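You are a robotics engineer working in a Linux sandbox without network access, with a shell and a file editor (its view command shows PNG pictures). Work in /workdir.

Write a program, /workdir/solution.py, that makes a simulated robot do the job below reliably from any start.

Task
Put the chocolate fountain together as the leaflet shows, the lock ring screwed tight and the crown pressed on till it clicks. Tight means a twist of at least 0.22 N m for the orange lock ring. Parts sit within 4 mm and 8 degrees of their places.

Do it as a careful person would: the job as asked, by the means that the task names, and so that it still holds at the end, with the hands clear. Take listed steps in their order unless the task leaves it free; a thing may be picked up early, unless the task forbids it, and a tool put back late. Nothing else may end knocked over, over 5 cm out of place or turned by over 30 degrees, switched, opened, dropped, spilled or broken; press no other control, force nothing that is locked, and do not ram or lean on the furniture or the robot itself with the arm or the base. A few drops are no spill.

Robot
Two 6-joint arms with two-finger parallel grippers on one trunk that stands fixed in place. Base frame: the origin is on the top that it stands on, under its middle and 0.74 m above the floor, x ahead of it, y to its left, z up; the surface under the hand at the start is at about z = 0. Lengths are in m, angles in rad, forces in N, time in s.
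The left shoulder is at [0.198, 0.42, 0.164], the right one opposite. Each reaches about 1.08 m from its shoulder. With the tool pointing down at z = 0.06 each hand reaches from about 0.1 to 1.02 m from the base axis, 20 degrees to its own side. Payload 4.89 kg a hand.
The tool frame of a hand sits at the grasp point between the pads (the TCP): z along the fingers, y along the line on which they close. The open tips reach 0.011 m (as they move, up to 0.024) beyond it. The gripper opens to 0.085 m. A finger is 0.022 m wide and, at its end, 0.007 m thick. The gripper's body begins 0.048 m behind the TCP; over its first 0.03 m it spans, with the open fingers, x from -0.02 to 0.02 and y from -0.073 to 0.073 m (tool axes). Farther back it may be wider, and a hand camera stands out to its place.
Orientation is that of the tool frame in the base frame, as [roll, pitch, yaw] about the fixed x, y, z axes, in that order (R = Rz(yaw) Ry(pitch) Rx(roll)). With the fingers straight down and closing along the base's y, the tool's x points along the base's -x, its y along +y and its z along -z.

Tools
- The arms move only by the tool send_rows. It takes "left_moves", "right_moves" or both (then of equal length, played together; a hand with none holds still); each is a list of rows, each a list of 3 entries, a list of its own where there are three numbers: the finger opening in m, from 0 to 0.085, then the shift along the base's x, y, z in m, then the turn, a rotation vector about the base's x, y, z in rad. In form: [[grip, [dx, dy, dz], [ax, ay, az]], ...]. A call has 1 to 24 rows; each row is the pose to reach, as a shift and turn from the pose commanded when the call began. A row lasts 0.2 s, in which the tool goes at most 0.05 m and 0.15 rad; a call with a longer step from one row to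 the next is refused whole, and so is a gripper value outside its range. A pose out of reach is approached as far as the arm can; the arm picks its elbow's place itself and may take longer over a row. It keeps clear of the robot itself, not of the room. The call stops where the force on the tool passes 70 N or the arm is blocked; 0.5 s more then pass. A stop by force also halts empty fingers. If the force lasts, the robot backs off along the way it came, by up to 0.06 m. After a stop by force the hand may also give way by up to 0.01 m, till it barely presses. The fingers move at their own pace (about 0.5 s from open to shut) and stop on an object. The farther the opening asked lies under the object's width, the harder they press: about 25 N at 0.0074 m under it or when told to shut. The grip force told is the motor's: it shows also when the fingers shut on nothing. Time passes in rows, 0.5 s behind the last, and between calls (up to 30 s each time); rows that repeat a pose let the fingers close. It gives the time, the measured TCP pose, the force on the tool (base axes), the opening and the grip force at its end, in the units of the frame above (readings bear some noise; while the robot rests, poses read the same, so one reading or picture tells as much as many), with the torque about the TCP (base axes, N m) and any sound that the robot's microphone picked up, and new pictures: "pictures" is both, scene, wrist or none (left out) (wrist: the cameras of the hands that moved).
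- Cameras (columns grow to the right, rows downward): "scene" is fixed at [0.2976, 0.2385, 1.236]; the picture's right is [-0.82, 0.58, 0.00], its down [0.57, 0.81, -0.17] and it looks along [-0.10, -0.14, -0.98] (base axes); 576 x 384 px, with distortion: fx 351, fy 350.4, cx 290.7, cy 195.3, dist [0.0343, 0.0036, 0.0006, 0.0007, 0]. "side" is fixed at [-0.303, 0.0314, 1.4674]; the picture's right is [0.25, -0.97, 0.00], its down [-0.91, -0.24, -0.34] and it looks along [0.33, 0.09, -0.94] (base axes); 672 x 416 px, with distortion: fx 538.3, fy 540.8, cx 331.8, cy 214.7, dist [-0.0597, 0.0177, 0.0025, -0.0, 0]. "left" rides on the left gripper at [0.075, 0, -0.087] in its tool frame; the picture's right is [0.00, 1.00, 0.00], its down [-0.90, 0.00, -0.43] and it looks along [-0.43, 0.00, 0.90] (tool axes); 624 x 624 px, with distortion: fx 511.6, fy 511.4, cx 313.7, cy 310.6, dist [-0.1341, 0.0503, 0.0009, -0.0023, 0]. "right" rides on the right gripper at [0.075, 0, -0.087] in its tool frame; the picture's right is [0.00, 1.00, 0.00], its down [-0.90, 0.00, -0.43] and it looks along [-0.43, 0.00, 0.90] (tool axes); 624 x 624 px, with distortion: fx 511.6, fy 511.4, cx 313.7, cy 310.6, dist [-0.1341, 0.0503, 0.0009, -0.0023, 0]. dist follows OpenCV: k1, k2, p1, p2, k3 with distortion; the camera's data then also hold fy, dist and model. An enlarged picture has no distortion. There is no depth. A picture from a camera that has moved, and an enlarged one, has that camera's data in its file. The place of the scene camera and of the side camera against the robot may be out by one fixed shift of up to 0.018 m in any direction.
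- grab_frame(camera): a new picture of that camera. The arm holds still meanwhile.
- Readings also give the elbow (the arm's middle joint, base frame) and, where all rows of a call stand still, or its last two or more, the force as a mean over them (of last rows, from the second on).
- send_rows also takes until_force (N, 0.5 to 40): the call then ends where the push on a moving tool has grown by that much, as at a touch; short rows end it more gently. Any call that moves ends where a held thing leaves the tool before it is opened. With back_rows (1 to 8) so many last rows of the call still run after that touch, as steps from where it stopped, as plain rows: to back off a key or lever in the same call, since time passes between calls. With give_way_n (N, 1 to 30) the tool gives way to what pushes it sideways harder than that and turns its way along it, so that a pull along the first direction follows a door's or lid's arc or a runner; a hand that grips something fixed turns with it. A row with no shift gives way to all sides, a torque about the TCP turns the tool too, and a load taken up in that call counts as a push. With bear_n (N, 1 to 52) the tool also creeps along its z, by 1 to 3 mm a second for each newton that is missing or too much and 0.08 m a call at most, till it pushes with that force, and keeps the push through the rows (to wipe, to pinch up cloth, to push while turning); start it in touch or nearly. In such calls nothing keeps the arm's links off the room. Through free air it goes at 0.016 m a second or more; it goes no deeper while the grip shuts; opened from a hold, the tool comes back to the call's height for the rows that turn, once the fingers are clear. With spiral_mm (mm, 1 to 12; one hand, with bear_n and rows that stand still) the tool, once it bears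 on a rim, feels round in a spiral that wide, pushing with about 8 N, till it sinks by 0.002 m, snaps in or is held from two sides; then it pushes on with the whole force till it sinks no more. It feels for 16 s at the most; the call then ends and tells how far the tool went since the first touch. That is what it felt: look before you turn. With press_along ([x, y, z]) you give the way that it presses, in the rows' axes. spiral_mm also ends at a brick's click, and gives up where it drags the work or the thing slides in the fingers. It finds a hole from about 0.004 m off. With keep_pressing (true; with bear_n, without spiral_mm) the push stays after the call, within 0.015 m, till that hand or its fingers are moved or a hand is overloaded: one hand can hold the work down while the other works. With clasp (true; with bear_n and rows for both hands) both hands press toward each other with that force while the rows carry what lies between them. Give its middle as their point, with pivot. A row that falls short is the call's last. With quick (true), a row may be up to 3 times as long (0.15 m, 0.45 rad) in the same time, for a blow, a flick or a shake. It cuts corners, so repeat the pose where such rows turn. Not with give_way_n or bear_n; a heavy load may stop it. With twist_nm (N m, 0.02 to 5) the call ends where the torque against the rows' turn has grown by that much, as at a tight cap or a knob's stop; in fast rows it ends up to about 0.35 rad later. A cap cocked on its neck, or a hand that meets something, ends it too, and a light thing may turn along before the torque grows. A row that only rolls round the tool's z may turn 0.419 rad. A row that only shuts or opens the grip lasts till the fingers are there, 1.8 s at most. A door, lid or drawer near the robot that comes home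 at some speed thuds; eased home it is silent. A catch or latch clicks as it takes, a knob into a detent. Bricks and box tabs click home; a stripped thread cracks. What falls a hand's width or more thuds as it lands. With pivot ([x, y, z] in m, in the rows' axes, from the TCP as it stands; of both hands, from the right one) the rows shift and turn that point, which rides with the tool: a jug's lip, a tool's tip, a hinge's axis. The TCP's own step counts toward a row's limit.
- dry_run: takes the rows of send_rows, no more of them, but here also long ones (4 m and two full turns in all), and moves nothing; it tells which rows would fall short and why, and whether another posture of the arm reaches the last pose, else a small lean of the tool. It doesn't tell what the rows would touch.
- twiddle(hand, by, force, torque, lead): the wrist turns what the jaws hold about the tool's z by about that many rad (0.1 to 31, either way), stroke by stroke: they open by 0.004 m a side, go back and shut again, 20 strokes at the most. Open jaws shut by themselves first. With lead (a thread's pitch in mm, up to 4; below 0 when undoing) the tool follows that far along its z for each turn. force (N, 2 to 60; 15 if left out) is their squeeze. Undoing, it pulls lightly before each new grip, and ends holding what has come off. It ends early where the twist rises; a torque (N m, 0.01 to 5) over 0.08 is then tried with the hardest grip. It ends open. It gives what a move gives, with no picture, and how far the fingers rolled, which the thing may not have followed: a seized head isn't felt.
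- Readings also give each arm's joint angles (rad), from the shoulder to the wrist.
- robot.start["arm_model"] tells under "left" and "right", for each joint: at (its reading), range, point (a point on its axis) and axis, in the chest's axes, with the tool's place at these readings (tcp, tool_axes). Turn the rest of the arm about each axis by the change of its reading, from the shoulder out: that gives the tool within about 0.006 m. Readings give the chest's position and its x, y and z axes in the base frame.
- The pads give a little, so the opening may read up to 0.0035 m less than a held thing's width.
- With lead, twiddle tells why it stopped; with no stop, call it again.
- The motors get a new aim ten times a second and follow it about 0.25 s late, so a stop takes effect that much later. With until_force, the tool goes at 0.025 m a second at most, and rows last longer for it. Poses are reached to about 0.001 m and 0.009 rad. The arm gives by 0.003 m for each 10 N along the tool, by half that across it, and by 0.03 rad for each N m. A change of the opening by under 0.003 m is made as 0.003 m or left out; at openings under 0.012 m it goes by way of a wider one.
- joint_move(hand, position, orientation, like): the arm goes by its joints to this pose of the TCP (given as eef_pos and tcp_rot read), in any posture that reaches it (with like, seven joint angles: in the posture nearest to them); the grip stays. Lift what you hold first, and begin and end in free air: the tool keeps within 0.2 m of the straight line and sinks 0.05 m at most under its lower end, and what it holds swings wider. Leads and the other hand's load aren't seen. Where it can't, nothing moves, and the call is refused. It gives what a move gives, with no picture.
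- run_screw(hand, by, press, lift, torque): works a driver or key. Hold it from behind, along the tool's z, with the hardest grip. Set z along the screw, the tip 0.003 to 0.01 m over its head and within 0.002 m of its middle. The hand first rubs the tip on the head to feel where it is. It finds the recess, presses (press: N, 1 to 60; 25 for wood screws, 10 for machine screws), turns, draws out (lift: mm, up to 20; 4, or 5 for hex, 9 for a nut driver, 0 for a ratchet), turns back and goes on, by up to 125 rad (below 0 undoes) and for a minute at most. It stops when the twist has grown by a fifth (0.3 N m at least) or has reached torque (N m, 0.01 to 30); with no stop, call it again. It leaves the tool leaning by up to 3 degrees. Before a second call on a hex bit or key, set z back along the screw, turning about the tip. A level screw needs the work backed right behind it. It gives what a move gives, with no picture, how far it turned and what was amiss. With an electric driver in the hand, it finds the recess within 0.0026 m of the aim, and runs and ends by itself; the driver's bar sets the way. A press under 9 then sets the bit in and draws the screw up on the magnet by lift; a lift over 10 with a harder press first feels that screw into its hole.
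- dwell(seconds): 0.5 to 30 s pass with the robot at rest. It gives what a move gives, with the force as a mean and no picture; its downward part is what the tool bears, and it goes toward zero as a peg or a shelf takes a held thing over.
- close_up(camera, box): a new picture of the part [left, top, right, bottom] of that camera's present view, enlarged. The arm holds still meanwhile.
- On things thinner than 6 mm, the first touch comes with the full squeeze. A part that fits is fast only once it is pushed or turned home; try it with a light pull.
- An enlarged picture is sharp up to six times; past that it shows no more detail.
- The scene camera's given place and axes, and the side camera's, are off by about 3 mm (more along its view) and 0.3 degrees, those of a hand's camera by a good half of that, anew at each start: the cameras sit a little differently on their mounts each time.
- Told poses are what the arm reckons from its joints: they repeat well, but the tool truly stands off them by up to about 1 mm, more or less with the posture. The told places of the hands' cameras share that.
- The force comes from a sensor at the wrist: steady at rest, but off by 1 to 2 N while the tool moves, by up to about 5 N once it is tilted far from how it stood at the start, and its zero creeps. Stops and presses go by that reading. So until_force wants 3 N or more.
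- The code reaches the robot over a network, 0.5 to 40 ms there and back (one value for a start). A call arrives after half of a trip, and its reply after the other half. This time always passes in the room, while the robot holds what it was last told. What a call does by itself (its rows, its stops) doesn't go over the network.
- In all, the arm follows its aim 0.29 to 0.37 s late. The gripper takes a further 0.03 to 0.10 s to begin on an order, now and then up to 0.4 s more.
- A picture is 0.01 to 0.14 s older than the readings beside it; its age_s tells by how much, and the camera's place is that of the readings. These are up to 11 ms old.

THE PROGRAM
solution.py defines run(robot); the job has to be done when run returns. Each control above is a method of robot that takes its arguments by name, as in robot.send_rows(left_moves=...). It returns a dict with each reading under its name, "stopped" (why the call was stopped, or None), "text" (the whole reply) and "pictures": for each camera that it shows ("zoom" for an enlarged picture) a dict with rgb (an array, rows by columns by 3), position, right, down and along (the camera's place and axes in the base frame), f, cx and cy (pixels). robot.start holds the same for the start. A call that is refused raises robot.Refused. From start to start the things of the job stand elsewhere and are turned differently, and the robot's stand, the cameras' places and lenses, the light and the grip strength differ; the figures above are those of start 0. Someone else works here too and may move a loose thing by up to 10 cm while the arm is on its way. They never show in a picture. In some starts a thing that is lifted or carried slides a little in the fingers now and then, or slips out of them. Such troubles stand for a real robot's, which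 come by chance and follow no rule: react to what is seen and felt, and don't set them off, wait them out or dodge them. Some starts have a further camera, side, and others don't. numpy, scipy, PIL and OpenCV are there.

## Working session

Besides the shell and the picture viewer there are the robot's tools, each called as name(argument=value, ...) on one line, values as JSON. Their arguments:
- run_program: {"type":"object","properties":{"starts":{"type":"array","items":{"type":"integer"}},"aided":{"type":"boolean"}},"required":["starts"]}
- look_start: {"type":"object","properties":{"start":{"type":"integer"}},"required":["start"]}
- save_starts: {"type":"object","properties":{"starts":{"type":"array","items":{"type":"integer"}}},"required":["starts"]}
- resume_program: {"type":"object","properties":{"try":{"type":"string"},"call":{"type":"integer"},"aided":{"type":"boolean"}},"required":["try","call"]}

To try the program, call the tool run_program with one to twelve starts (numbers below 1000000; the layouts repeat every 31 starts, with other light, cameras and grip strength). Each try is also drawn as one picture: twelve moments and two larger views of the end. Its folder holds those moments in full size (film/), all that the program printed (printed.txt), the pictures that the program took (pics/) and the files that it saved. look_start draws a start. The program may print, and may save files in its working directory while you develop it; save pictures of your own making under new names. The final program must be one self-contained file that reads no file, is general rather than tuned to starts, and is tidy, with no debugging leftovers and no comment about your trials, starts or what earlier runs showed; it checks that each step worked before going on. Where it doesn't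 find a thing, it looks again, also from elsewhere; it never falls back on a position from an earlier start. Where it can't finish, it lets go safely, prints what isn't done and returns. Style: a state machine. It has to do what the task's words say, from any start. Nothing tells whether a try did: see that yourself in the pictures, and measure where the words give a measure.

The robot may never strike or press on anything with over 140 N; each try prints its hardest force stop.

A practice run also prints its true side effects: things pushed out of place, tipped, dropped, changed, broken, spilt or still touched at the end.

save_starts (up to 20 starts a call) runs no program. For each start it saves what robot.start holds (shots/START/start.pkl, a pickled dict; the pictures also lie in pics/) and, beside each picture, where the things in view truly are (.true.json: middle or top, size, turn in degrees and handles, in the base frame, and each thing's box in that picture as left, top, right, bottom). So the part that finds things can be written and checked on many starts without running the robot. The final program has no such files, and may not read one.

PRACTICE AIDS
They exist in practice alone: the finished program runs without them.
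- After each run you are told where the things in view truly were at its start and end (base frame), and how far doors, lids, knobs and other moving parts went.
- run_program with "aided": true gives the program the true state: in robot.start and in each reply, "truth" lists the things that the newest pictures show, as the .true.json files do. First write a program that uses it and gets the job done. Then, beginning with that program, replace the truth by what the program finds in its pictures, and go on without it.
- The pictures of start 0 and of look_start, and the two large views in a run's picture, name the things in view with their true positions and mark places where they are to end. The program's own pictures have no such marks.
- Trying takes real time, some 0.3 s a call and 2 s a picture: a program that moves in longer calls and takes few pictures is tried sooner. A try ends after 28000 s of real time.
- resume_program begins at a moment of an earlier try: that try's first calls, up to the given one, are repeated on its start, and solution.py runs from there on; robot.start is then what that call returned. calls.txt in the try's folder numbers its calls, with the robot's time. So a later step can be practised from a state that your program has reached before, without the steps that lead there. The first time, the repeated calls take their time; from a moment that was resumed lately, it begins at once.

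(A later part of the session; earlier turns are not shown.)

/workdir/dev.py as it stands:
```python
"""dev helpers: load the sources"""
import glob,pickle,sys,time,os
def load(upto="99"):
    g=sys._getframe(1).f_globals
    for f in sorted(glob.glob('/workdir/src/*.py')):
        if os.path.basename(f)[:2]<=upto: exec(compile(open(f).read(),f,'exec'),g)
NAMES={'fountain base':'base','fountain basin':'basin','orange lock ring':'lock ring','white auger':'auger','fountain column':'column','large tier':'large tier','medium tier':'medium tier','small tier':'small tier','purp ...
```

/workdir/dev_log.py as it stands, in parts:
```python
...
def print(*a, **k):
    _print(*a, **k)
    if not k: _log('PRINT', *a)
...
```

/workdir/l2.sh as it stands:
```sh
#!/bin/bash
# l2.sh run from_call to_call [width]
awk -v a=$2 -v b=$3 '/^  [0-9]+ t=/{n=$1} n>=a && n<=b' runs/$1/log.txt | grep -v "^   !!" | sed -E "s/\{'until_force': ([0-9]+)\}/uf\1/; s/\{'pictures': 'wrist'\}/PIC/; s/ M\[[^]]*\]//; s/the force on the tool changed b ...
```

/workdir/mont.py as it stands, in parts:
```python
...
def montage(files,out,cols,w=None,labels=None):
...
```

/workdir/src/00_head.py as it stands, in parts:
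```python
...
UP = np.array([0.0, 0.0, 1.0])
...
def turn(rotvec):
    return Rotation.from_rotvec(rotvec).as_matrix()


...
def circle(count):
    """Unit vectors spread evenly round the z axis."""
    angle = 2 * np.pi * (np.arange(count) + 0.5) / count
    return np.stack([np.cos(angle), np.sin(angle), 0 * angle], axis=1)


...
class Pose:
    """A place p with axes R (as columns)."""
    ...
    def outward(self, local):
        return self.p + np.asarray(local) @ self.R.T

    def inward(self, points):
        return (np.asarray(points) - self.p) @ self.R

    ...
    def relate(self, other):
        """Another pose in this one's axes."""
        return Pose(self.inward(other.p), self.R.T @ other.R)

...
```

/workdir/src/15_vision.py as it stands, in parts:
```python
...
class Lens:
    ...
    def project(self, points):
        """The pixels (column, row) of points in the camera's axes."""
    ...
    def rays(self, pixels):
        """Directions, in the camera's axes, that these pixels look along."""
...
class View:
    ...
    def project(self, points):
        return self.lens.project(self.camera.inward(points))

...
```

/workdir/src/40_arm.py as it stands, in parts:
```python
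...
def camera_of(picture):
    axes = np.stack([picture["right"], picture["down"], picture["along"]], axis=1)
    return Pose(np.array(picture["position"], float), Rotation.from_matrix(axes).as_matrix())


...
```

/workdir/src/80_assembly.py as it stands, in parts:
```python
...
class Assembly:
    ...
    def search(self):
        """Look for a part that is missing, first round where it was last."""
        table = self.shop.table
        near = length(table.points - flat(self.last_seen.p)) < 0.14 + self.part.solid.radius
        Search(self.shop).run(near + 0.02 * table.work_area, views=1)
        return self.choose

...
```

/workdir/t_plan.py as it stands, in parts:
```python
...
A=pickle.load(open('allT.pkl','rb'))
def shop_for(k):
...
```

```bash
cd /workdir; cat > t_g.py <<'EOF'
from t_plan import *
import json,mont
w=shop_for(2);L=w.leaflet;print(A[2]['leaflet'])
ims=[]
for n in ('131_left','139_left','141_left','144_left','154_left','129_right'):
    j=json.load(open(f'runs/024_start2/pics/{n}.json'));im=cv2.imread(f'runs/024_start2/pics/{n}.png');j['rgb']=im;lens=Lens(j);cam=camera_of(j)
    W=.21;D=.193;H=.265
    for a,b in (((0,-W,0),(0,W,0)),((0,-W,0),(D,-W,H)),((0,W,0),(D,W,H)),((D,-W,H),(D,W,H)),((0,-W,0),(D,-W,0)),((D,-W,0),(D,-W,H)),((0,W,0),(D,W,0))):
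        pts=cam.inward(L.outward(np.linspace(a,b,60)));px=lens.project(pts[pts[:,2]>.02])
        for u in px: cv2.circle(im,tuple(int(x) for x in u),1,(0,0,255),-1)
    ims.append(im)
mont.montage(ims,'m.png',3,430)
EOF
OMP_NUM_THREADS=1 python3 t_g.py
```

```text
{'name': 'leaflet', 'centre': [0.588, 0.14, 0.133], 'size': [0.42, 0.193, 0.265], 'yaw': -79.0, 'tilt': 0, 'foot_top_z': [0.0, 0.265], 'box': [-9, 73, 633, 500]}
```

View /workdir/m.png

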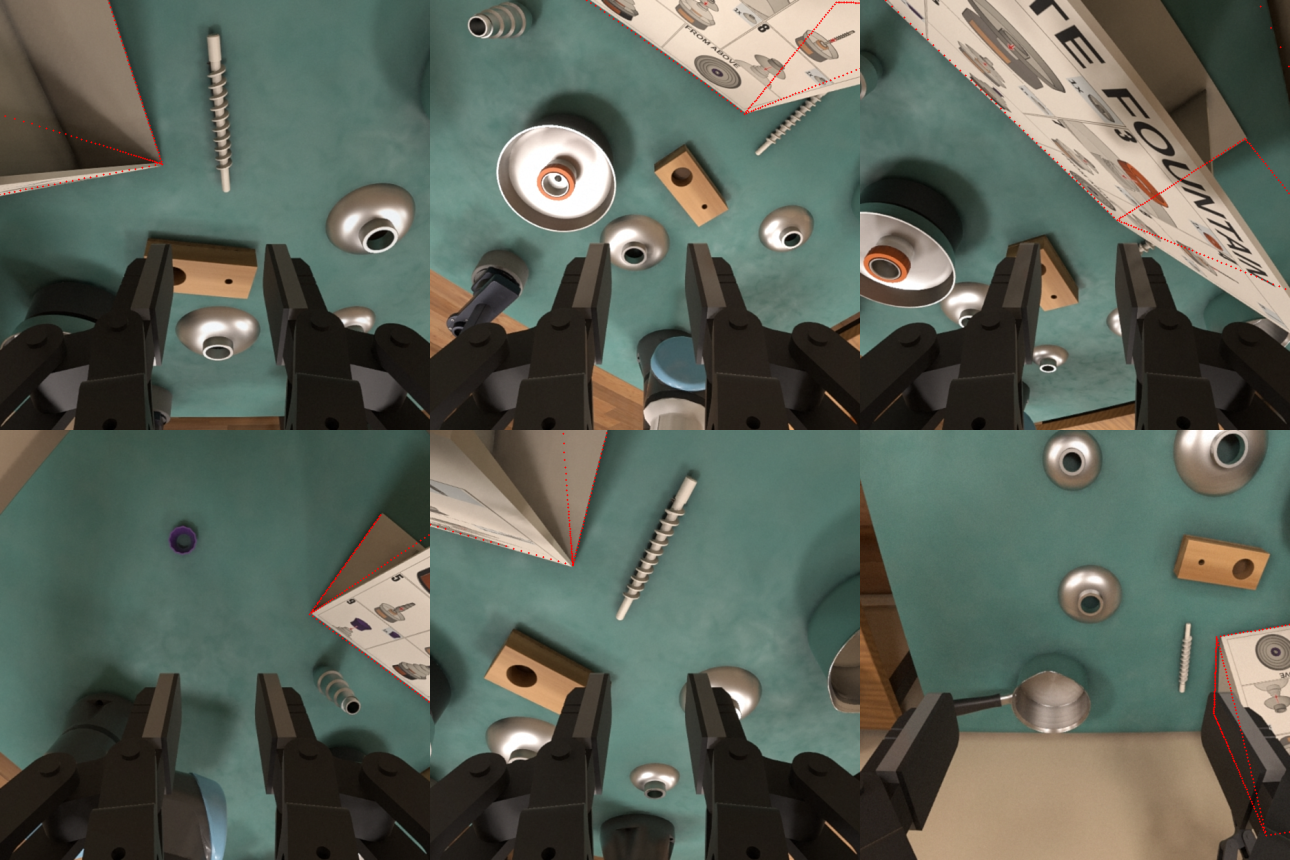

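```bash
cd /workdir; cat > t_g.py <<'EOF'
from t_plan import *
import json,mont
w=shop_for(2);L=w.leaflet
for n,uvs,side in (('131_left',[(0,186*624/430)],-1),('154_left',[((470-430)*624/430,(455-430)*624/430),((440-430)*624/430,0)],-1),('144_left',[(624,(520-430)*624/430)],1),('139_left',[(624,80*624/430)],-1)):
    j=json.load(open(f'runs/024_start2/pics/{n}.json'));j['rgb']=np.zeros((624,624));lens=Lens(j);cam=L.relate(camera_of(j))
    for r in lens.rays(np.array(uvs,float))@cam.R.T: p=cam.p+r*(side*.21-cam.p[1])/r[1];print(n,p.round(3),np.degrees(np.arctan2(p[0],p[2])).round(1))
ims=[]
for n in ('131_left','139_left','141_left','144_left','154_left','129_right'):
    j=json.load(open(f'runs/024_start2/pics/{n}.json'));im=cv2.imread(f'runs/024_start2/pics/{n}.png');j['rgb']=im;lens=Lens(j);cam=camera_of(j)
    W=.21;D=.137;H=.265
    for a,b in (((0,-W,0),(D,-W,H)),((0,W,0),(D,W,H)),((D,-W,H),(D,W,H))):
        pts=cam.inward(L.outward(np.linspace(a,b,60)));px=lens.project(pts[pts[:,2]>.02])
        for u in px: cv2.circle(im,tuple(int(x) for x in u),1,(0,0,255),-1)
    ims.append(im)
mont.montage(ims,'m.png',3,430)
print({(tuple(A[k]['leaflet']['size'])) for k in range(31)})
EOF
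OMP_NUM_THREADS=1 python3 t_g.py
```

```text
131_left [ 0.117 -0.21   0.207] 29.5
154_left [ 0.149 -0.21   0.261] 29.8
154_left [ 0.153 -0.21   0.269] 29.7
144_left [0.16  0.21  0.168] 43.6
139_left [ 0.11  -0.21   0.181] 31.4
{(0.42, 0.193, 0.265)}
```

View /workdir/m.png

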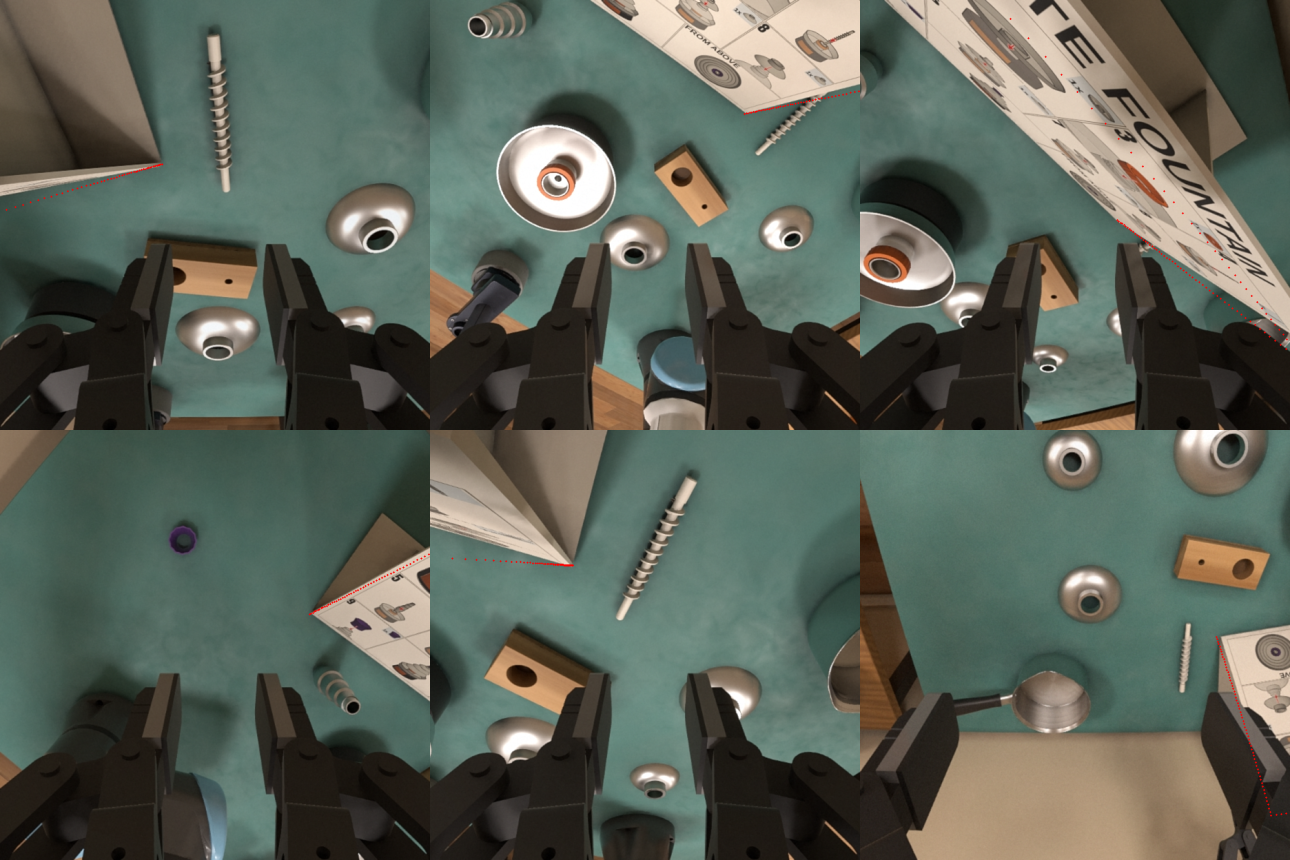

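```bash
cd /workdir; cat > t_g.py <<'EOF'
from t_plan import *
import glob,re
for f in sorted(glob.glob('runs/02[0-4]_start*/log.txt')):
    k=int(f.split('start')[1].split('/')[0])%31;l=A[k]['leaflet'];R=turn(np.radians(l['yaw']+90)*UP);L=Pose(np.array([*l['centre'][:2],0])-R@[.0965,0,0],R)
    s=[x for x in open(f) if x.startswith('   places')][0];m=re.search(r'leaflet \(array\(\[(.*?)\]\), array\(\[(.*?)\]\)',s)
    if not m: print(f,'NONE');continue
    p=np.array(eval(m[1]));d=np.array(eval(m[2]));print(k,(L.inward(p)[:2]*1e3).round(),round(np.degrees(np.arctan2(d[1],d[0]))-l['yaw']-90),end=' | ')
EOF
OMP_NUM_THREADS=1 python3 t_g.py
```

```text
0 [10. -4.] -1 | 3 [10. -7.] 1 | runs/020_start132/log.txt NONE
10 [ 7. -1.] 0 | 11 [ 3. -8.] 2 | 16 [   3. -146.] 1 | runs/020_start141/log.txt NONE
24 [  5. -92.] 27 | 27 [ 7. -6.] 2 | 30 [ 5. 48.] -3 | 26 [  2. -27.] 2 | 29 [ 9. -0.] -2 | 0 [10. -4.] -1 | 11 [1. 2.] -1 | 16 [4. 6.] 1 | 17 [4. 1.] 0 | 27 [8. 4.] 2 | 30 [ 0. 18.] -3 | 8 [ 61. 224.] -29 | 11 [  4. -18.] 2 | 16 [4. 6.] 1 | 17 [ 2. 33.] -3 | 30 [ 3. 38.] -3 | 26 [  2. -27.] 2 | 1 [2. 9.] -1 | 2 [ 6. -3.] 1 | 3 [10. -7.] 4 | 4 [ 1. 18.] -4 | 5 [  8. -11.] 4 | 6 [9. 2.] 0 | 1 [2. 9.] -1 | 2 [  4. -13.] 1 | 3 [12. 13.] 1 | 4 [ 1. 18.] -4 | 5 [  8. -11.] 4 | 6 [9. 2.] 0 | 7 [ 1. 14.] -1 | 9 [11. 14.] -5 | 
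```

```bash
cd /workdir; ./l2.sh 024_start3 78 135 150 | grep -E "fit#|PRINT|approach"; echo; ./l2.sh 024_start7 100 150 150| grep -E "fit#|PRINT|approach"; echo;  ./l2.sh 024_start9 97 115 150| grep -E "fit#|PRINT|approach"; echo; ./l2.sh 024_start4 128 148 170; echo; ./l2.sh 024_start5 102 175 150| grep -E "fit#|PRINT|approach"
```

```text
 79 t=272.1 l7 [34,[0.0,0.0,85.0]] -> [562.5,-316.9,300.7] [3.137,0.356,1.174] F[0.3,0.0,0.2] w0.0341 g0.0 {'left hand out of reach, approached as far
PRINT auger: the left arm fell short of its aim
 fit#22 locate_resting auger e=0.49 c=0.29 d=0.48 p=[ 485.5 -261.9 6. ] moved=[-1.7 5.1 -0.5] lean=0.0 true_err [-5.5 24.1 73.5] tilt 90
 fit#23 locate_resting auger e=0.48 c=0.67 d=2.62 p=[ 494.2 -223.5 60.4] moved=[ 0.8 6.6 52.5] lean=113.3 true_err [ 3.4 -6.9 22.6] tilt 90
 fit#24 locate_resting auger e=0.72 c=0.88 d=2.39 p=[ 493.7 -359.6 6.1] moved=[ 4. -3.8 0.1] lean=88.5 true_err [3.1 1.9 0.1] tilt 90
== approach auger left tilt -60 gap 0.012 at [ 0.494 -0.213 0.031] spot None
 fit#25 locate_resting auger e=0.68 c=0.69 d=1.99 p=[ 491.8 -366.9 4.7] moved=[-1.9 -7.3 -1.3] lean=88.0 true_err [ 1.3 -5.5 -0.6] tilt 90
 fit#26 locate_resting auger e=0.69 c=0.75 d=1.42 p=[ 492.2 -376.1 4.7] moved=[ 0.4 -9.2 0. ] lean=87.6 true_err [ 1.3 -14.6 -0.1] tilt 90
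PRINT auger: it has moved
== approach auger left tilt -60 gap 0.012 at [ 0.492 -0.23 0.032] spot None
 fit#27 locate_resting auger e=0.66 c=0.74 d=1.73 p=[ 492.1 -365.4 5.2] moved=[-0.1 10.6 0.5] lean=86.9 true_err [ 1.4 -4. 1.3] tilt 90
 fit#28 locate_resting auger e=0.62 c=0.80 d=1.47 p=[ 492. -373.6 5.1] moved=[-0.1 -8.1 -0.1] lean=88.5 true_err [ 1.2 -12.1 -1. ] tilt 90
PRINT auger: it has moved
== approach auger left tilt -60 gap 0.012 at [ 0.492 -0.227 0.03 ] spot None
 fit#29 locate_resting auger e=0.64 c=0.75 d=1.71 p=[ 492. -364.6 5.6] moved=[-0. 9. 0.5] lean=87.4 true_err [ 1.3 -3.2 1. ] tilt 90
 fit#30 locate_resting auger e=0.63 c=0.78 d=1.44 p=[ 492.3 -373.9 5.2] moved=[ 0.2 -9.3 -0.5] lean=88.5 true_err [ 1.4 -12.4 -0.9] tilt 90
PRINT auger: it has moved
== approach auger left tilt -60 gap 0.012 at [ 0.492 -0.228 0.03 ] spot None
 fit#31 locate_resting auger e=0.64 c=0.78 d=1.84 p=[ 492. -365.9 5. ] moved=[-0.2 8. -0.2] lean=87.9 true_err [ 1.3 -4.5 -0.3] tilt 90
 fit#32 locate_resting auger e=0.56 c=0.88 d=1.47 p=[ 492.3 -370.7 2.6] moved=[ 0.3 -4.8 -2.3] lean=85.9 true_err [ 1.3 -9.4 0. ] tilt 90
PRINT auger: it has moved
== approach auger left tilt -60 gap 0.012 at [ 0.492 -0.226 0.034] spot None
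 fit#33 locate_resting auger e=0.63 c=0.72 d=2.02 p=[ 492.2 -370.5 2. ] moved=[-0.1 0.1 -0.7] lean=82.7 true_err [ 1.3 -9.7 3.6] tilt 90
 fit#34 locate_resting auger e=0.49 c=0.55 d=0.43 p=[ 492.2 -371.1 7.9] moved=[ 0. -0.5 6. ] lean=90.0 true_err [ 1.4 -9.6 -0.1] tilt 90
PRINT auger: it is not where it was

 fit#31 locate_resting auger e=0.58 c=0.91 d=0.46 p=[ 307.8 -352.5 7.9] moved=[ -2.1 2.9 -14.3] lean=90.0 true_err [-0.7 0.3 -0.1] tilt 90
 fit#32 match_fountain fountain e=0.83 c=0.71 d=0.16 p=[282.2 -30.9 0. ] moved=[ 1. -0.6 0. ] lean=0.0 true_err [ 1.2 -0.9 0. ] tilt 0
 fit#33 match_fountain fountain e=0.89 c=0.91 d=0.28 p=[280.5 -31.2 0.1] moved=[-0.7 -1. 0.1] lean=0.0 true_err [-0.5 -1.2 0.1] tilt 0
 fit#34 match_fountain fountain e=0.86 c=0.88 d=0.16 p=[280.2 -30.1 -0.2] moved=[-1. 0.2 -0.2] lean=0.0 true_err [-0.8 -0.1 -0.2] tilt 0
 fit#35 match_fountain fountain e=0.88 c=0.72 d=0.29 p=[282. -29.3 0.2] moved=[0.8 1. 0.2] lean=0.0 true_err [1. 0.7 0.2] tilt 0
== approach auger right tilt 52 gap 0.012 at [ 0.456 -0.353 0.028] spot None
 fit#36 locate_resting auger e=0.52 c=0.78 d=0.33 p=[ 308.4 -351.7 7.9] moved=[0.6 0.8 0. ] lean=90.0 true_err [-0.1 0.5 -0.1] tilt 90
 fit#37 locate_resting auger e=0.41 c=0.70 d=0.26 p=[ 308.1 -351.6 7.9] moved=[-0.3 0.1 0. ] lean=90.0 true_err [-0.4 0.6 -0.1] tilt 90
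PRINT auger: it is not where it was
 fit#38 locate_resting auger e=0.56 c=0.66 d=0.45 p=[ 308.1 -352.6 7.9] moved=[-10.3 -1.5 -57.2] lean=90.0 true_err [-0.4 -0.1 -0.1] tilt 90
== approach auger right tilt 52 gap 0.012 at [ 0.457 -0.354 0.028] spot None
 fit#39 locate_resting auger e=0.60 c=0.78 d=0.31 p=[ 308.3 -353.9 7.9] moved=[ 0.3 -1.3 0. ] lean=90.0 true_err [-0.2 0.3 -0.1] tilt 90
 fit#40 locate_resting auger e=0.46 c=0.71 d=0.94 p=[ 312.8 -350.9 38.7] moved=[ 4.5 3. 30.8] lean=105.3 true_err [ 1.7 1.1 10.7] tilt 90
PRINT auger: it is not where it was
 fit#41 locate_resting auger e=0.65 c=0.98 d=0.41 p=[ 459.3 -352.1 7.9] moved=[-0.1 0.6 -0. ] lean=90.0 true_err [-0.2 0.5 -0.1] tilt 90
== approach auger left tilt -80 gap 0.012 at [ 0.315 -0.353 0.028] spot None
 fit#42 locate_resting auger e=0.70 c=0.98 d=0.35 p=[ 460. -352.6 7.9] moved=[ 0.6 -0.5 -0. ] lean=90.0 true_err [ 0.5 0. -0.1] tilt 90
 fit#43 locate_resting auger e=0.68 c=0.83 d=0.32 p=[ 460.3 -352.1 7.9] moved=[0.3 0.6 0.1] lean=90.0 true_err [ 0.8 0.4 -0.1] tilt 90
 fit#44 measure_hold auger e=0.28 c=0.70 d=0.48 p=[291.4 -47.8 142.2] moved=[-0.3 0.4 0.2] lean=0.0 true_err [-0.6 0.3 2.7] tilt 0
PRINT auger: it can't be made out in the hand

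 fit#35 locate_resting auger e=0.53 c=0.70 d=0.42 p=[ 369.8 -191.4 7.9] moved=[-3.5 -0.9 -0. ] lean=90.0 true_err [ 0. 0.2 -0.1] tilt 90
PRINT auger: no arm can bring it to the fountain from where it was seen
 fit#36 locate_resting auger e=0.52 c=0.30 d=0.53 p=[ 506.9 -247.2 7.9] moved=[-4.8 4. 0. ] lean=90.0 true_err [-1. 5.3 -0.1] tilt 90
 fit#37 locate_resting auger e=0.38 c=0.31 d=0.59 p=[ 365.7 -190.3 7.9] moved=[-6. 2.5 0. ] lean=90.0 true_err [-2.2 5.5 -0.1] tilt 90

 128 t=369.4 l2 [48,[0.0,0.0,0.0]] -> [433.2,-311.2,264.6] [-3.14,0.449,1.981] F[0.2,-0.4,-0.7] w0.0476 g0.2 
 129 t=371.5 l7 [48,[0.0,0.0,85.0]] -> [433.1,-311.2,349.7] [-3.14,0.449,1.981] F[0.1,0.0,-0.9] w0.0476 g0.0 
== search column 
 130 t=375.6 r15 [85,[-141.1,321.9,41.3]] -> [293.3,-335.9,450.1] [-3.137,0.134,-3.141] F[0.1,0.7,0.2] w0.0851 g0.1 
 131 t=376.6 r1 [85,[0.0,0.0,0.0]] PIC -> [293.4,-335.7,450.2] [-3.137,0.134,-3.141] F[-0.1,0.7,0.4] w0.0851 g0.0 
 132 t=383.8 r15 [85,[146.9,-128.4,-201.2]] -> [440.4,-463.8,248.6] [3.136,0.227,-2.614] F[0.2,0.0,0.0] w0.0851 g0.1 
 133 t=384.7 r1 [85,[0.0,0.0,0.0]] PIC -> [440.2,-463.6,248.7] [3.138,0.227,-2.616] F[0.0,-0.1,-0.2] w0.0851 g0.0 
 fit#33 locate_resting column e=0.75 c=0.80 d=0.27 p=[ 456.2 -381.3 25.4] moved=[-0.6 -0.7 -0. ] lean=95.4 true_err [-1.7 -0.8 -0.3] tilt 95
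 places {'large tier': [273, -225, 0], 'medium tier': [361, -461, 0], 'base': [284, 51, 0], 'small tier': [59, -206, 0], 'crown': [490, 231, 0], 'column': [456, -381, 25]
== choose column 
 134 t=390.4 l15 [48,[215.8,396.4,78.6]] -> [648.6,84.8,428.2] [-3.114,0.265,2.707] F[-0.6,-0.1,-0.2] w0.0476 g0.1 
 135 t=394.1 l15 [48,[-165.4,467.9,-19.6]] -> [483.6,553.2,408.8] [3.141,-0.002,-2.534] F[-0.2,0.1,-0.1] w0.0476 g0.0 
 136 t=397.7 r14 [85,[19.1,238.8,70.1]] -> [459.5,-225.3,318.6] [-3.115,0.152,-1.391] F[0.0,-0.6,-0.2] w0.0851 g0.1 
 137 t=401.2 r14 [85,[-175.9,277.4,-11.3]] -> [283.1,52.7,307.6] [3.141,0.129,0.002] F[-0.7,-0.2,0.0] w0.0851 g0.0 
 138 t=402.1 r1 [85,[0.0,0.0,0.0]] PIC -> [283.3,52.6,307.8] [-3.138,0.129,0.002] F[-0.1,-0.1,0.1] w0.0851 g0.1 
 fit#34 match_fountain fountain e=0.75 c=0.89 d=0.38 p=[286. 51. 0.8] moved=[ 2.4 -0.4 0.8] lean=0.0 true_err [ 2. -0. 0.8] tilt 0
 139 t=406.1 r15 [85,[-0.6,4.6,85.9]] -> [282.5,56.7,393.0] [3.14,-0.018,-1.311] F[-0.5,0.4,-0.5] w0.0851 g0.1 
 140 t=407.1 r1 [85,[0.0,0.0,0.0]] PIC -> [282.5,56.8,393.0] [3.14,-0.016,-1.311] F[-0.5,-0.1,-0.4] w0.0851 g0.2 
 fit#35 match_fountain fountain e=0.76 c=0.90 d=0.67 p=[284.5 49.7 1.7] moved=[ 1. -1.8 1.7] lean=0.0 true_err [ 0.5 -1.3 1.7] tilt 0
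 141 t=411.6 r17 [85,[1.3,-6.0,-85.7]] -> [284.6,50.4,307.2] [3.14,0.133,-2.878] F[-0.9,1.0,0.7] w0.0851 g0.1 
 142 t=412.4 r1 [85,[0.0,0.0,0.0]] PIC -> [284.5,50.5,307.2] [3.138,0.133,-2.878] F[-0.4,0.3,0.6] w0.0851 g0.0 
 fit#36 match_fountain fountain e=0.79 c=0.96 d=0.35 p=[282.6 51.1 0.6] moved=[-1. -0.3 0.6] lean=0.0 true_err [-1.4 0.1 0.6] tilt 0
 143 t=417.2 r19 [85,[-1.6,-4.9,86.5]] -> [282.5,46.1,394.1] [3.142,-0.022,1.567] F[-0.3,0.6,-0.4] w0.0851 g0.0 
 144 t=418.1 r1 [85,[0.0,0.0,0.0]] PIC -> [282.5,46.2,394.1] [-3.141,-0.023,1.569] F[-0.4,0.7,-0.6] w0.0851 g0.1 
 fit#37 match_fountain fountain e=0.75 c=0.85 d=0.66 p=[284.1 53. 2.1] moved=[0.5 1.6 2.1] lean=0.0 true_err [0.1 2. 2.1] tilt 0
 calibrated right [-0.34 0.9 1.68] [-0.4 0.7 0.2] [ 73.6 0.3 -85.9] base [284.2 51.3 0. ]
== approach column right tilt 52 gap 0.012 at [ 0.491 -0.453 0.026] spot [0.45 0. 0. ]
 145 t=423.5 r22 [60,[208.8,-499.0,-283.0]] -> [491.7,-453.4,111.2] [3.142,-0.761,2.028] F[-0.3,-1.8,2.0] w0.0599 g0.1 
 146 t=424.4 r1 [60,[0.0,0.0,0.0]] PIC -> [491.5,-452.9,110.8] [-3.142,-0.759,2.026] F[-0.3,-1.5,2.0] w0.0599 g0.1 
 fit#38 locate_resting column e=0.64 c=0.95 d=0.32 p=[ 458. -380.6 23. ] moved=[ 1.8 0.7 -2.4] lean=94.3 true_err [ 0.2 -0.2 -1.3] tilt 95
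== reach column 
 147 t=426.7 r5 [60,[1.6,0.8,-53.5]] -> [493.1,-452.4,57.5] [3.14,-0.74,2.028] F[-0.3,-1.1,1.9] w0.0599 g0.1 
 148 t=428.4 r9 [60,[0.0,0.3,-32.2]] uf5 -> [492.9,-452.5,44.0] [3.136,-0.737,2.03] F[-0.5,-1.0,1.6] w0.0599 g0.2 stopped in row 6 (right hand): TOUCH
PRINT column: the fingers touched something on their way down
== recover column 

 103 t=327.8 l7 [34,[0.0,0.0,85.0]] -> [549.3,-322.9,340.0] [3.133,0.302,1.578] F[0.9,-0.9,-0.5] w0.034 g0.1 {'left hand out of reach, approached as f
 fit#35 locate_resting auger e=0.23 c=0.12 d=0.68 p=[ 637.6 -278.9 6. ] moved=[16.2 9.5 -0.1] lean=0.0 true_err [106.6 -12.9 73.5] tilt 90
 fit#36 locate_resting auger e=0.21 c=0.07 d=0.87 p=[ 671.4 -294.3 6.6] moved=[17.1 -8.7 0.4] lean=7.4 true_err [132.6 -34. 73.4] tilt 90
PRINT auger: no camera gets to where it is needed
 fit#37 locate_resting auger e=0.76 c=0.71 d=0.40 p=[ 522.6 -341.2 7.9] moved=[ 0.9 -1.2 -0. ] lean=90.0 true_err [ 1.6 -0.3 -0.1] tilt 90
== approach auger left tilt 90 gap 0.012 at [ 0.528 -0.304 0.026] spot [0.4 0.25 0. ]
 fit#38 locate_resting auger e=0.70 c=0.79 d=0.27 p=[ 521. -340. 7.9] moved=[-1.6 1.2 0. ] lean=90.0 true_err [-0.1 0.9 -0.1] tilt 90
 fit#39 locate_resting auger e=0.65 c=0.65 d=0.23 p=[ 520.9 -339.3 7.9] moved=[-0.1 0.7 0. ] lean=90.0 true_err [-0.1 1.5 -0.1] tilt 90
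 fit#40 measure_hold auger e=0.65 c=0.52 d=0.38 p=[433.3 191.5 92.7] moved=[-0.1 0. 0.1] lean=89.4 true_err [-1.3 1.9 0.5] tilt 90
== approach auger left tilt -80 gap 0.012 at [0.362 0.316 0.028] spot None
 fit#41 locate_resting auger e=0.72 c=0.97 d=1.94 p=[436.5 187.2 4.4] moved=[ 2.2 -3.8 -3.9] lean=87.9 true_err [ 1.9 -2.4 -0.9] tilt 90
 fit#42 locate_resting auger e=0.80 c=1.00 d=0.28 p=[435.1 189.1 7.9] moved=[-1.4 2. 3.5] lean=90.0 true_err [ 0.5 -0.4 -0.1] tilt 90
PRINT auger: the fingers shut to 15 mm
== approach auger left tilt -80 gap 0.012 at [0.363 0.314 0.028] spot None
 fit#43 locate_resting auger e=0.72 c=0.97 d=1.88 p=[435.5 188.9 5.8] moved=[ 0.4 -0.2 -2.1] lean=86.7 true_err [ 0.9 -0.8 2.1] tilt 90
 fit#44 locate_resting auger e=0.78 c=1.00 d=0.29 p=[435.3 188.8 7.9] moved=[-0.2 -0.1 2.1] lean=90.0 true_err [ 0.6 -0.8 -0.1] tilt 90
PRINT auger: it has moved
== approach auger left tilt -80 gap 0.012 at [0.363 0.314 0.028] spot None
 fit#45 locate_resting auger e=0.68 c=0.97 d=1.92 p=[435.6 188.7 5.4] moved=[ 0.3 -0.1 -2.5] lean=86.9 true_err [ 0.9 -1. 1.5] tilt 90
 fit#46 locate_resting auger e=0.78 c=1.00 d=0.29 p=[435.8 189. 7.9] moved=[0.2 0.3 2.5] lean=90.0 true_err [ 1. -0.6 -0.1] tilt 90
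PRINT auger: it has moved
== approach auger left tilt -80 gap 0.012 at [0.363 0.314 0.028] spot None
 fit#47 locate_resting auger e=0.68 c=0.91 d=0.32 p=[435.4 188.8 7.9] moved=[-0.4 -0.2 0. ] lean=90.0 true_err [ 0.7 -0.8 -0.1] tilt 90
 fit#48 locate_resting auger e=0.81 c=1.00 d=1.00 p=[435.1 189.7 6.6] moved=[-0.3 0.9 -1.3] lean=89.2 true_err [ 0.4 0.1 -0.3] tilt 90
 fit#49 measure_hold auger e=0.43 c=-0.09 d=0.51 p=[204.5 -2.4 112.2] moved=[-0.1 0. 0.2] lean=0.5 true_err [-1. -1.8 3.7] tilt 0
 fit#50 match_fountain fountain e=0.00 c=0.00 d=inf p=[212. -0.5 0. ] moved=[8.5 3.1 0. ] lean=0.0 true_err [9. 3.5 0. ] tilt 0
```

```bash
cd /workdir && wc -l src/*.py && cat build.sh && cat src/00_head.py src/10_parts.py
```

```text
   127 src/00_head.py
   184 src/10_parts.py
   258 src/15_vision.py
   141 src/20_robot_model.py
   148 src/30_room.py
   185 src/40_arm.py
   223 src/50_table.py
    83 src/55_search.py
   253 src/60_grips.py
   113 src/70_measure.py
   348 src/80_assembly.py
  2063 total
#!/bin/bash
# build.sh [extra files...] : src/*.py + extras -> solution.py
cd /workdir; cat src/*.py "$@" > solution.py; python3 -m pyflakes solution.py 2>/dev/null; python3 -c "import ast;ast.parse(open('solution.py').read())"; wc -l solution.py
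"""Puts the chocolate fountain together as its leaflet shows.

The hand cameras find the parts and measure them by fitting their outlines. A model of both arms and of the
room chooses grips and paths. Force, sound and a further look check each step. The job itself is the state
machine `Assembly` at the end of this file. Lengths are in m and angles in rad, unless marked as mm.
"""
from collections import Counter
from copy import copy
from dataclasses import dataclass, field, replace
from functools import cached_property
from itertools import islice, zip_longest

import cv2
import numpy as np
from scipy.spatial.transform import Rotation, Slerp

MM = 0.001
UP = np.array([0.0, 0.0, 1.0])


# ---------------------------------------------------------------------------------------------------- geometry

def length(v):
    return np.linalg.norm(v, axis=-1)


def unit(v):
    return v / np.maximum(length(v), 1e-12)[..., None]


def dot(a, b):
    return np.sum(a * b, axis=-1)


def flat(v):
    """A point or a direction without its height."""
    return np.array([v[0], v[1], 0.0])


def turn(rotvec):
    return Rotation.from_rotvec(rotvec).as_matrix()


def rotvec_of(matrix):
    return Rotation.from_matrix(matrix).as_rotvec()


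def circle(count):
    """Unit vectors spread evenly round the z axis."""
    angle = 2 * np.pi * (np.arange(count) + 0.5) / count
    return np.stack([np.cos(angle), np.sin(angle), 0 * angle], axis=1)


def square(reach, pitch):
    """A level grid of points round the origin."""
    steps = np.arange(pitch / 2 - reach, reach, pitch)
    return np.array([(x, y, 0.0) for x in steps for y in steps])


def segment_distance(points, starts, ends):
    """Distances (..., points, segments) from points (..., points, 3) to segments (..., segments, 3)."""
    run = (ends - starts)[..., None, :, :]
    offset = points[..., :, None, :] - starts[..., None, :, :]
    share = np.clip(dot(offset, run) / (dot(run, run) + 1e-12), 0, 1)
    return length(offset - share[..., None] * run)


@dataclass(frozen=True, eq=False)
class Pose:
    """A place p with axes R (as columns)."""
    p: np.ndarray
    R: np.ndarray = field(default_factory=lambda: np.eye(3))

    @staticmethod
    def along(p, axis):
        """The pose at p whose z lies along the axis."""
        hinge = np.cross(UP, axis)
        angle = np.arctan2(length(hinge), axis[2])
        return Pose(np.array(p, float), turn(angle * (unit(hinge) if length(hinge) > 1e-9 else np.eye(3)[0])))

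    @property
    def axis(self):
        return self.R[:, 2]

    @property
    def lean(self):
        return float(np.arccos(np.clip(self.R[2, 2], -1, 1)))

    @property
    def stands(self):
        return self.lean < 0.7

    @property
    def lies(self):
        return 0.7 <= self.lean < 2.6

    def outward(self, local):
        return self.p + np.asarray(local) @ self.R.T

    def inward(self, points):
        return (np.asarray(points) - self.p) @ self.R

    def carry(self, local):
        """Where a pose given in this one's axes is."""
        return Pose(self.outward(local.p), self.R @ local.R)

    def relate(self, other):
        """Another pose in this one's axes."""
        return Pose(self.inward(other.p), self.R.T @ other.R)

    @property
    def inverse(self):
        return Pose(-self.p @ self.R, self.R.T)

    def shifted(self, shift):
        return Pose(self.p + shift, self.R)

    def raised(self, height):
        return self.shifted(height * UP)


ORIGIN = Pose(np.zeros(3))


def tool_axes(yaw, tilt=0.0):
    """Fingers down, the camera trailing behind the heading. A negative tilt brings it over the fingertips."""
    return turn(yaw * UP) @ turn([0.0, -tilt, 0.0]) @ np.diag([-1.0, 1.0, -1.0])


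# --------------------------------------------------------------------------------------------------- the parts

class Solid:
    """A solid of revolution round z. Each profile is a closed, anticlockwise row of (radius, height) in m."""

    GRAIN = 0.2 * MM
    CREASE = np.cos(np.radians(24))
    MIDDLE = 0.45

    def __init__(self, profiles, ripple=0.0):
        """The ripple tells how far the real shape strays from a round one."""
        self.profiles, self.ripple = profiles, ripple
        self.corners = np.vstack(profiles)
        self.runs = np.vstack([np.roll(profile, -1, axis=0) - profile for profile in profiles])
        self.normals = unit(self.runs[:, ::-1] * [1, -1])
        runs_before = np.vstack([profile - np.roll(profile, 1, axis=0) for profile in profiles])
        self.normals_before = unit(runs_before[:, ::-1] * [1, -1])
        self.radius, self.height = self.corners.max(axis=0)
        self.raster = np.zeros((int(self.height / self.GRAIN) + 4, int(self.radius / self.GRAIN) + 4), np.uint8)
        for profile in profiles:
            cv2.fillPoly(self.raster, [np.round(profile / self.GRAIN + [0, 1]).astype(np.int32)], 1)

    @property
    def slender(self):
        return self.height > 2 * self.radius

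    def widest(self, low, high):
        """Its greatest radius between two heights."""
        rows = self.raster[max(int(low / self.GRAIN), 0):int(high / self.GRAIN) + 2]
        return np.flatnonzero(rows.any(axis=0)).max() * self.GRAIN

    @cached_property
    def steps(self):
        """Radii and heights of a few cylinders, standing on its foot, that cover it."""
        levels = np.array([0, 0.25, 0.45, 0.6, 1]) * self.height
        return list({self.widest(low, self.height): high for low, high in zip(levels, levels[1:])}.items())

    def middle(self, pose):
        """Where its centre of mass is, roughly."""
        return pose.outward(self.MIDDLE * self.height * UP)

    def _middle_height(self, dip):
        return ((self.corners - [0, self.MIDDLE * self.height]) @ [np.cos(dip), np.sin(dip)]).max()

    @cached_property
    def dip(self):
        """How steeply its axis runs down toward its top when it lies on its side."""
        return min(np.radians(np.arange(-15, 15, 0.1)), key=self._middle_height)

    def tipped(self, heading, dip):
        """Its pose on the table with its middle over the origin, and its axis dipping toward the heading."""
        axis = np.cos(dip) * heading - np.sin(dip) * UP
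        return Pose.along(self._middle_height(dip) * UP - self.MIDDLE * self.height * axis, axis)

    def lying(self, heading):
        return self.tipped(heading, self.dip)

    @property
    def upside_down(self):
        return Pose(self.height * UP, turn([0, np.pi, 0]))

    def blocks(self, eye, points):
        """Does the solid lie between the eye and each of the points? All are in the solid's own axes."""
        middle = self.height / 2 * UP
        ball = np.hypot(self.radius, self.height / 2)
        rays = unit(eye - points)
        nearest = dot(middle - points, rays)
        first = np.maximum(nearest - ball, 0.0)
        steps = np.minimum(first[:, None] + np.arange(0, 2 * ball, 0.8 * MM), length(eye - points)[:, None])
        x, y, z = (points[:, [i]] + steps * rays[:, [i]] for i in range(3))
        rows = np.clip(z / self.GRAIN + 1.5, 0, self.raster.shape[0] - 1).astype(int)
        columns = np.minimum(np.hypot(x, y) / self.GRAIN + 0.5, self.raster.shape[1] - 1).astype(int)
        return self.raster[rows, columns].any(axis=1)

    def _round_samples(self, eye, spots, count):
        """Points round the circles through (radius, height) spots: the spots' indices and the outward ways."""
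        counts = (count * np.sqrt(spots[:, 0] / 0.02)).astype(int) // 2 * 2
        facing = turn(np.arctan2(eye[1], eye[0]) * UP)
        return np.repeat(np.arange(len(spots)), counts), np.vstack([circle(n) for n in counts]) @ facing.T

    @staticmethod
    def _in_space(pairs, outward):
        return pairs[:, :1] * outward + pairs[:, 1:] * UP

    def outline(self, eye, count):
        """Points and tangents of the edges that show from the eye, about count of them round a 20 mm circle."""
        index, outward = self._round_samples(eye, self.corners, count)
        points = self._in_space(self.corners[index], outward)
        after, before = (self._in_space(normals[index], outward) for normals in (self.normals, self.normals_before))
        lit = [dot(normal, eye - points) > 0 for normal in (after, before)]
        shows = (lit[0] != lit[1]) | (lit[0] & (dot(after, before) < self.CREASE))
        creases = points[shows], np.cross(UP, outward[shows]), unit(after + before)[shows]

        counts = np.round(length(self.runs) * count / 0.126).astype(int) * (np.abs(self.normals[:, 0]) > 0.3)
        index = np.repeat(np.arange(len(counts)), counts)
        share = np.concatenate([(np.arange(n) + 0.5) / max(n, 1) for n in counts])
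        spots = self.corners[index] + share[:, None] * self.runs[index]
        slope = self.normals[index, 1] / self.normals[index, 0]
        cosine = (spots[:, 0] - slope * (eye[2] - spots[:, 1])) / (length(eye[:2]) + 1e-9)
        grazed = np.tile(np.flatnonzero(np.abs(cosine) < 0.97), 2)
        angle = np.arctan2(eye[1], eye[0]) + np.arccos(cosine[grazed]) * np.repeat([1, -1], len(grazed) // 2)
        outward = np.stack([np.cos(angle), np.sin(angle), 0 * angle], axis=1)
        limbs = [self._in_space(pairs, outward)
                 for pairs in (spots[grazed], unit(self.runs)[index[grazed]], self.normals[index[grazed]])]

        points, tangents, normals = (np.vstack(both) for both in zip(creases, limbs))
        free = ~self.blocks(eye, points + 0.5 * MM * normals)
        return points[free], tangents[free]

    def surface(self, eye):
        """Points on the faces that show from the eye."""
        counts = np.round(length(self.runs) / (5 * MM) + 0.15).astype(int)
        face = np.repeat(np.arange(len(counts)), counts)
        share = np.concatenate([(np.arange(n) + 0.5) / max(n, 1) for n in counts])
        spots = self.corners[face] + share[:, None] * self.runs[face]
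        index, outward = self._round_samples(eye, spots, 14)
        points, normals = (self._in_space(pairs[index], outward) for pairs in (spots, self.normals[face]))
        facing = dot(normals, unit(eye - points)) > 0.35
        return points[facing][~self.blocks(eye, (points + 0.5 * MM * normals)[facing])]


@dataclass(eq=False)
class Part:
    """A part of the fountain. Heights are counted from its own foot, except for seat."""
    name: str
    colour: str
    solid: Solid
    seat: float                 # the height of its foot above the table once it is fitted
    grip_width: float = 0.0
    grip_low: float = 0.0       # the fingertips go down to here
    mouth: float = 0.0          # the height of its foot above the table when it first meets the fountain

    @property
    def floors(self):
        """The heights at which it can stand when loose."""
        return {AUGER: [BLOCK_FLOOR], COLUMN: [0.0, BLOCK_FLOOR]}.get(self, [0.0])

    @property
    def tumbles(self):
        """The poses at the origin in which a small part can come to rest after a fall, other than upright."""
        poses = [self.solid.lying(heading) for heading in circle(16)]
        return {RING: poses[:8], CROWN: poses + [self.solid.upside_down]}.get(self, [])


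def make_part(name, colour, profile, *sizes, ripple=0.0):
    """A part from figures in mm."""
    return Part(name, colour, Solid([np.array(profile, float) * MM], ripple * MM), *(size * MM for size in sizes))


def tier_profile(bore, skirt, top):
    """A collar with a domed skirt round it."""
    collar, dome = bore + 4.7, top - 14
    curve = [(collar + (skirt - collar) * share, dome * (1 - share ** 2.7)) for share in np.linspace(1, 0, 9)]
    lining = [(r - 1.5, z - 1.5) for r, z in curve[-2:0:-1]] + [(skirt - 2, 0)]
    return curve + [(collar, top - 0.6), (collar - 0.6, top), (bore, top), (bore, top - 16.5)] + lining


BASE = make_part("base", "dark", [
    (0, 0), (74.8, 0), (71.8, 49.8), (20, 55), (20, 90.8), (18.9, 92), (17.3, 92), (16.4, 91), (16.4, 72), (5.4, 72),
    (5.4, 58), (0, 58)], 0)
BASIN = make_part("basin", "steel", [
    (21, 0), (76, 0), (85, 31.1), (82.8, 31.1), (76.6, 6.2), (24, 2), (24, 22), (20.4, 22)], 55, 48, 8, 92)
RING = make_part("lock ring", "orange", [(20.4, 0), (26.5, 0), (26.5, 14), (20.4, 14)], 77, 53.7, 2.5, 92)
AUGER = make_part("auger", "white", [
    (0, 0), (4, 0), (4, 25), (7.9, 35), (7.9, 121), (5, 129), (5, 151), (0, 151)], 58, 10, 133, 92)
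COLUMN = make_part("column", "steel", [
    (8.5, 0), (15.8, 0), (16, 20), (21, 20), (21, 48), (18, 51), (18, 80), (15, 83), (15, 108), (12, 111), (12, 132),
    (10.8, 132.3), (10, 142), (8.5, 142)], 72, 23.5, 112, 209)
LARGE_TIER = make_part("large tier", "steel", tier_profile(18.3, 65.8, 36), 103.3, 45.6, 24, 214)
MEDIUM_TIER = make_part("medium tier", "steel", tier_profile(15.3, 52.9, 33), 138, 39.6, 21, 214)
SMALL_TIER = make_part("small tier", "steel", tier_profile(12.3, 40.8, 30), 169, 33.6, 18, 214)
CROWN = make_part("crown", "purple", [
    (11, 0), (15.9, 0), (15.6, 11), (20.4, 24), (18.4, 24), (12.6, 12), (10.9, 8)], 204, 41.3, 3, 214, ripple=0.7)

BLOCK_FLOOR = 6 * MM        # the floor of the drying block's holes
LEAFLET_ORDER = [BASE, BASIN, RING, AUGER, COLUMN, LARGE_TIER, MEDIUM_TIER, SMALL_TIER, CROWN]


def stacked(parts):
    """The fountain that parts make when they sit in their places."""
    solid = Solid([profile + [0, part.seat] for part in parts for profile in part.solid.profiles])
    return Part("fountain", parts[:2][-1].colour, solid, 0.0)
```

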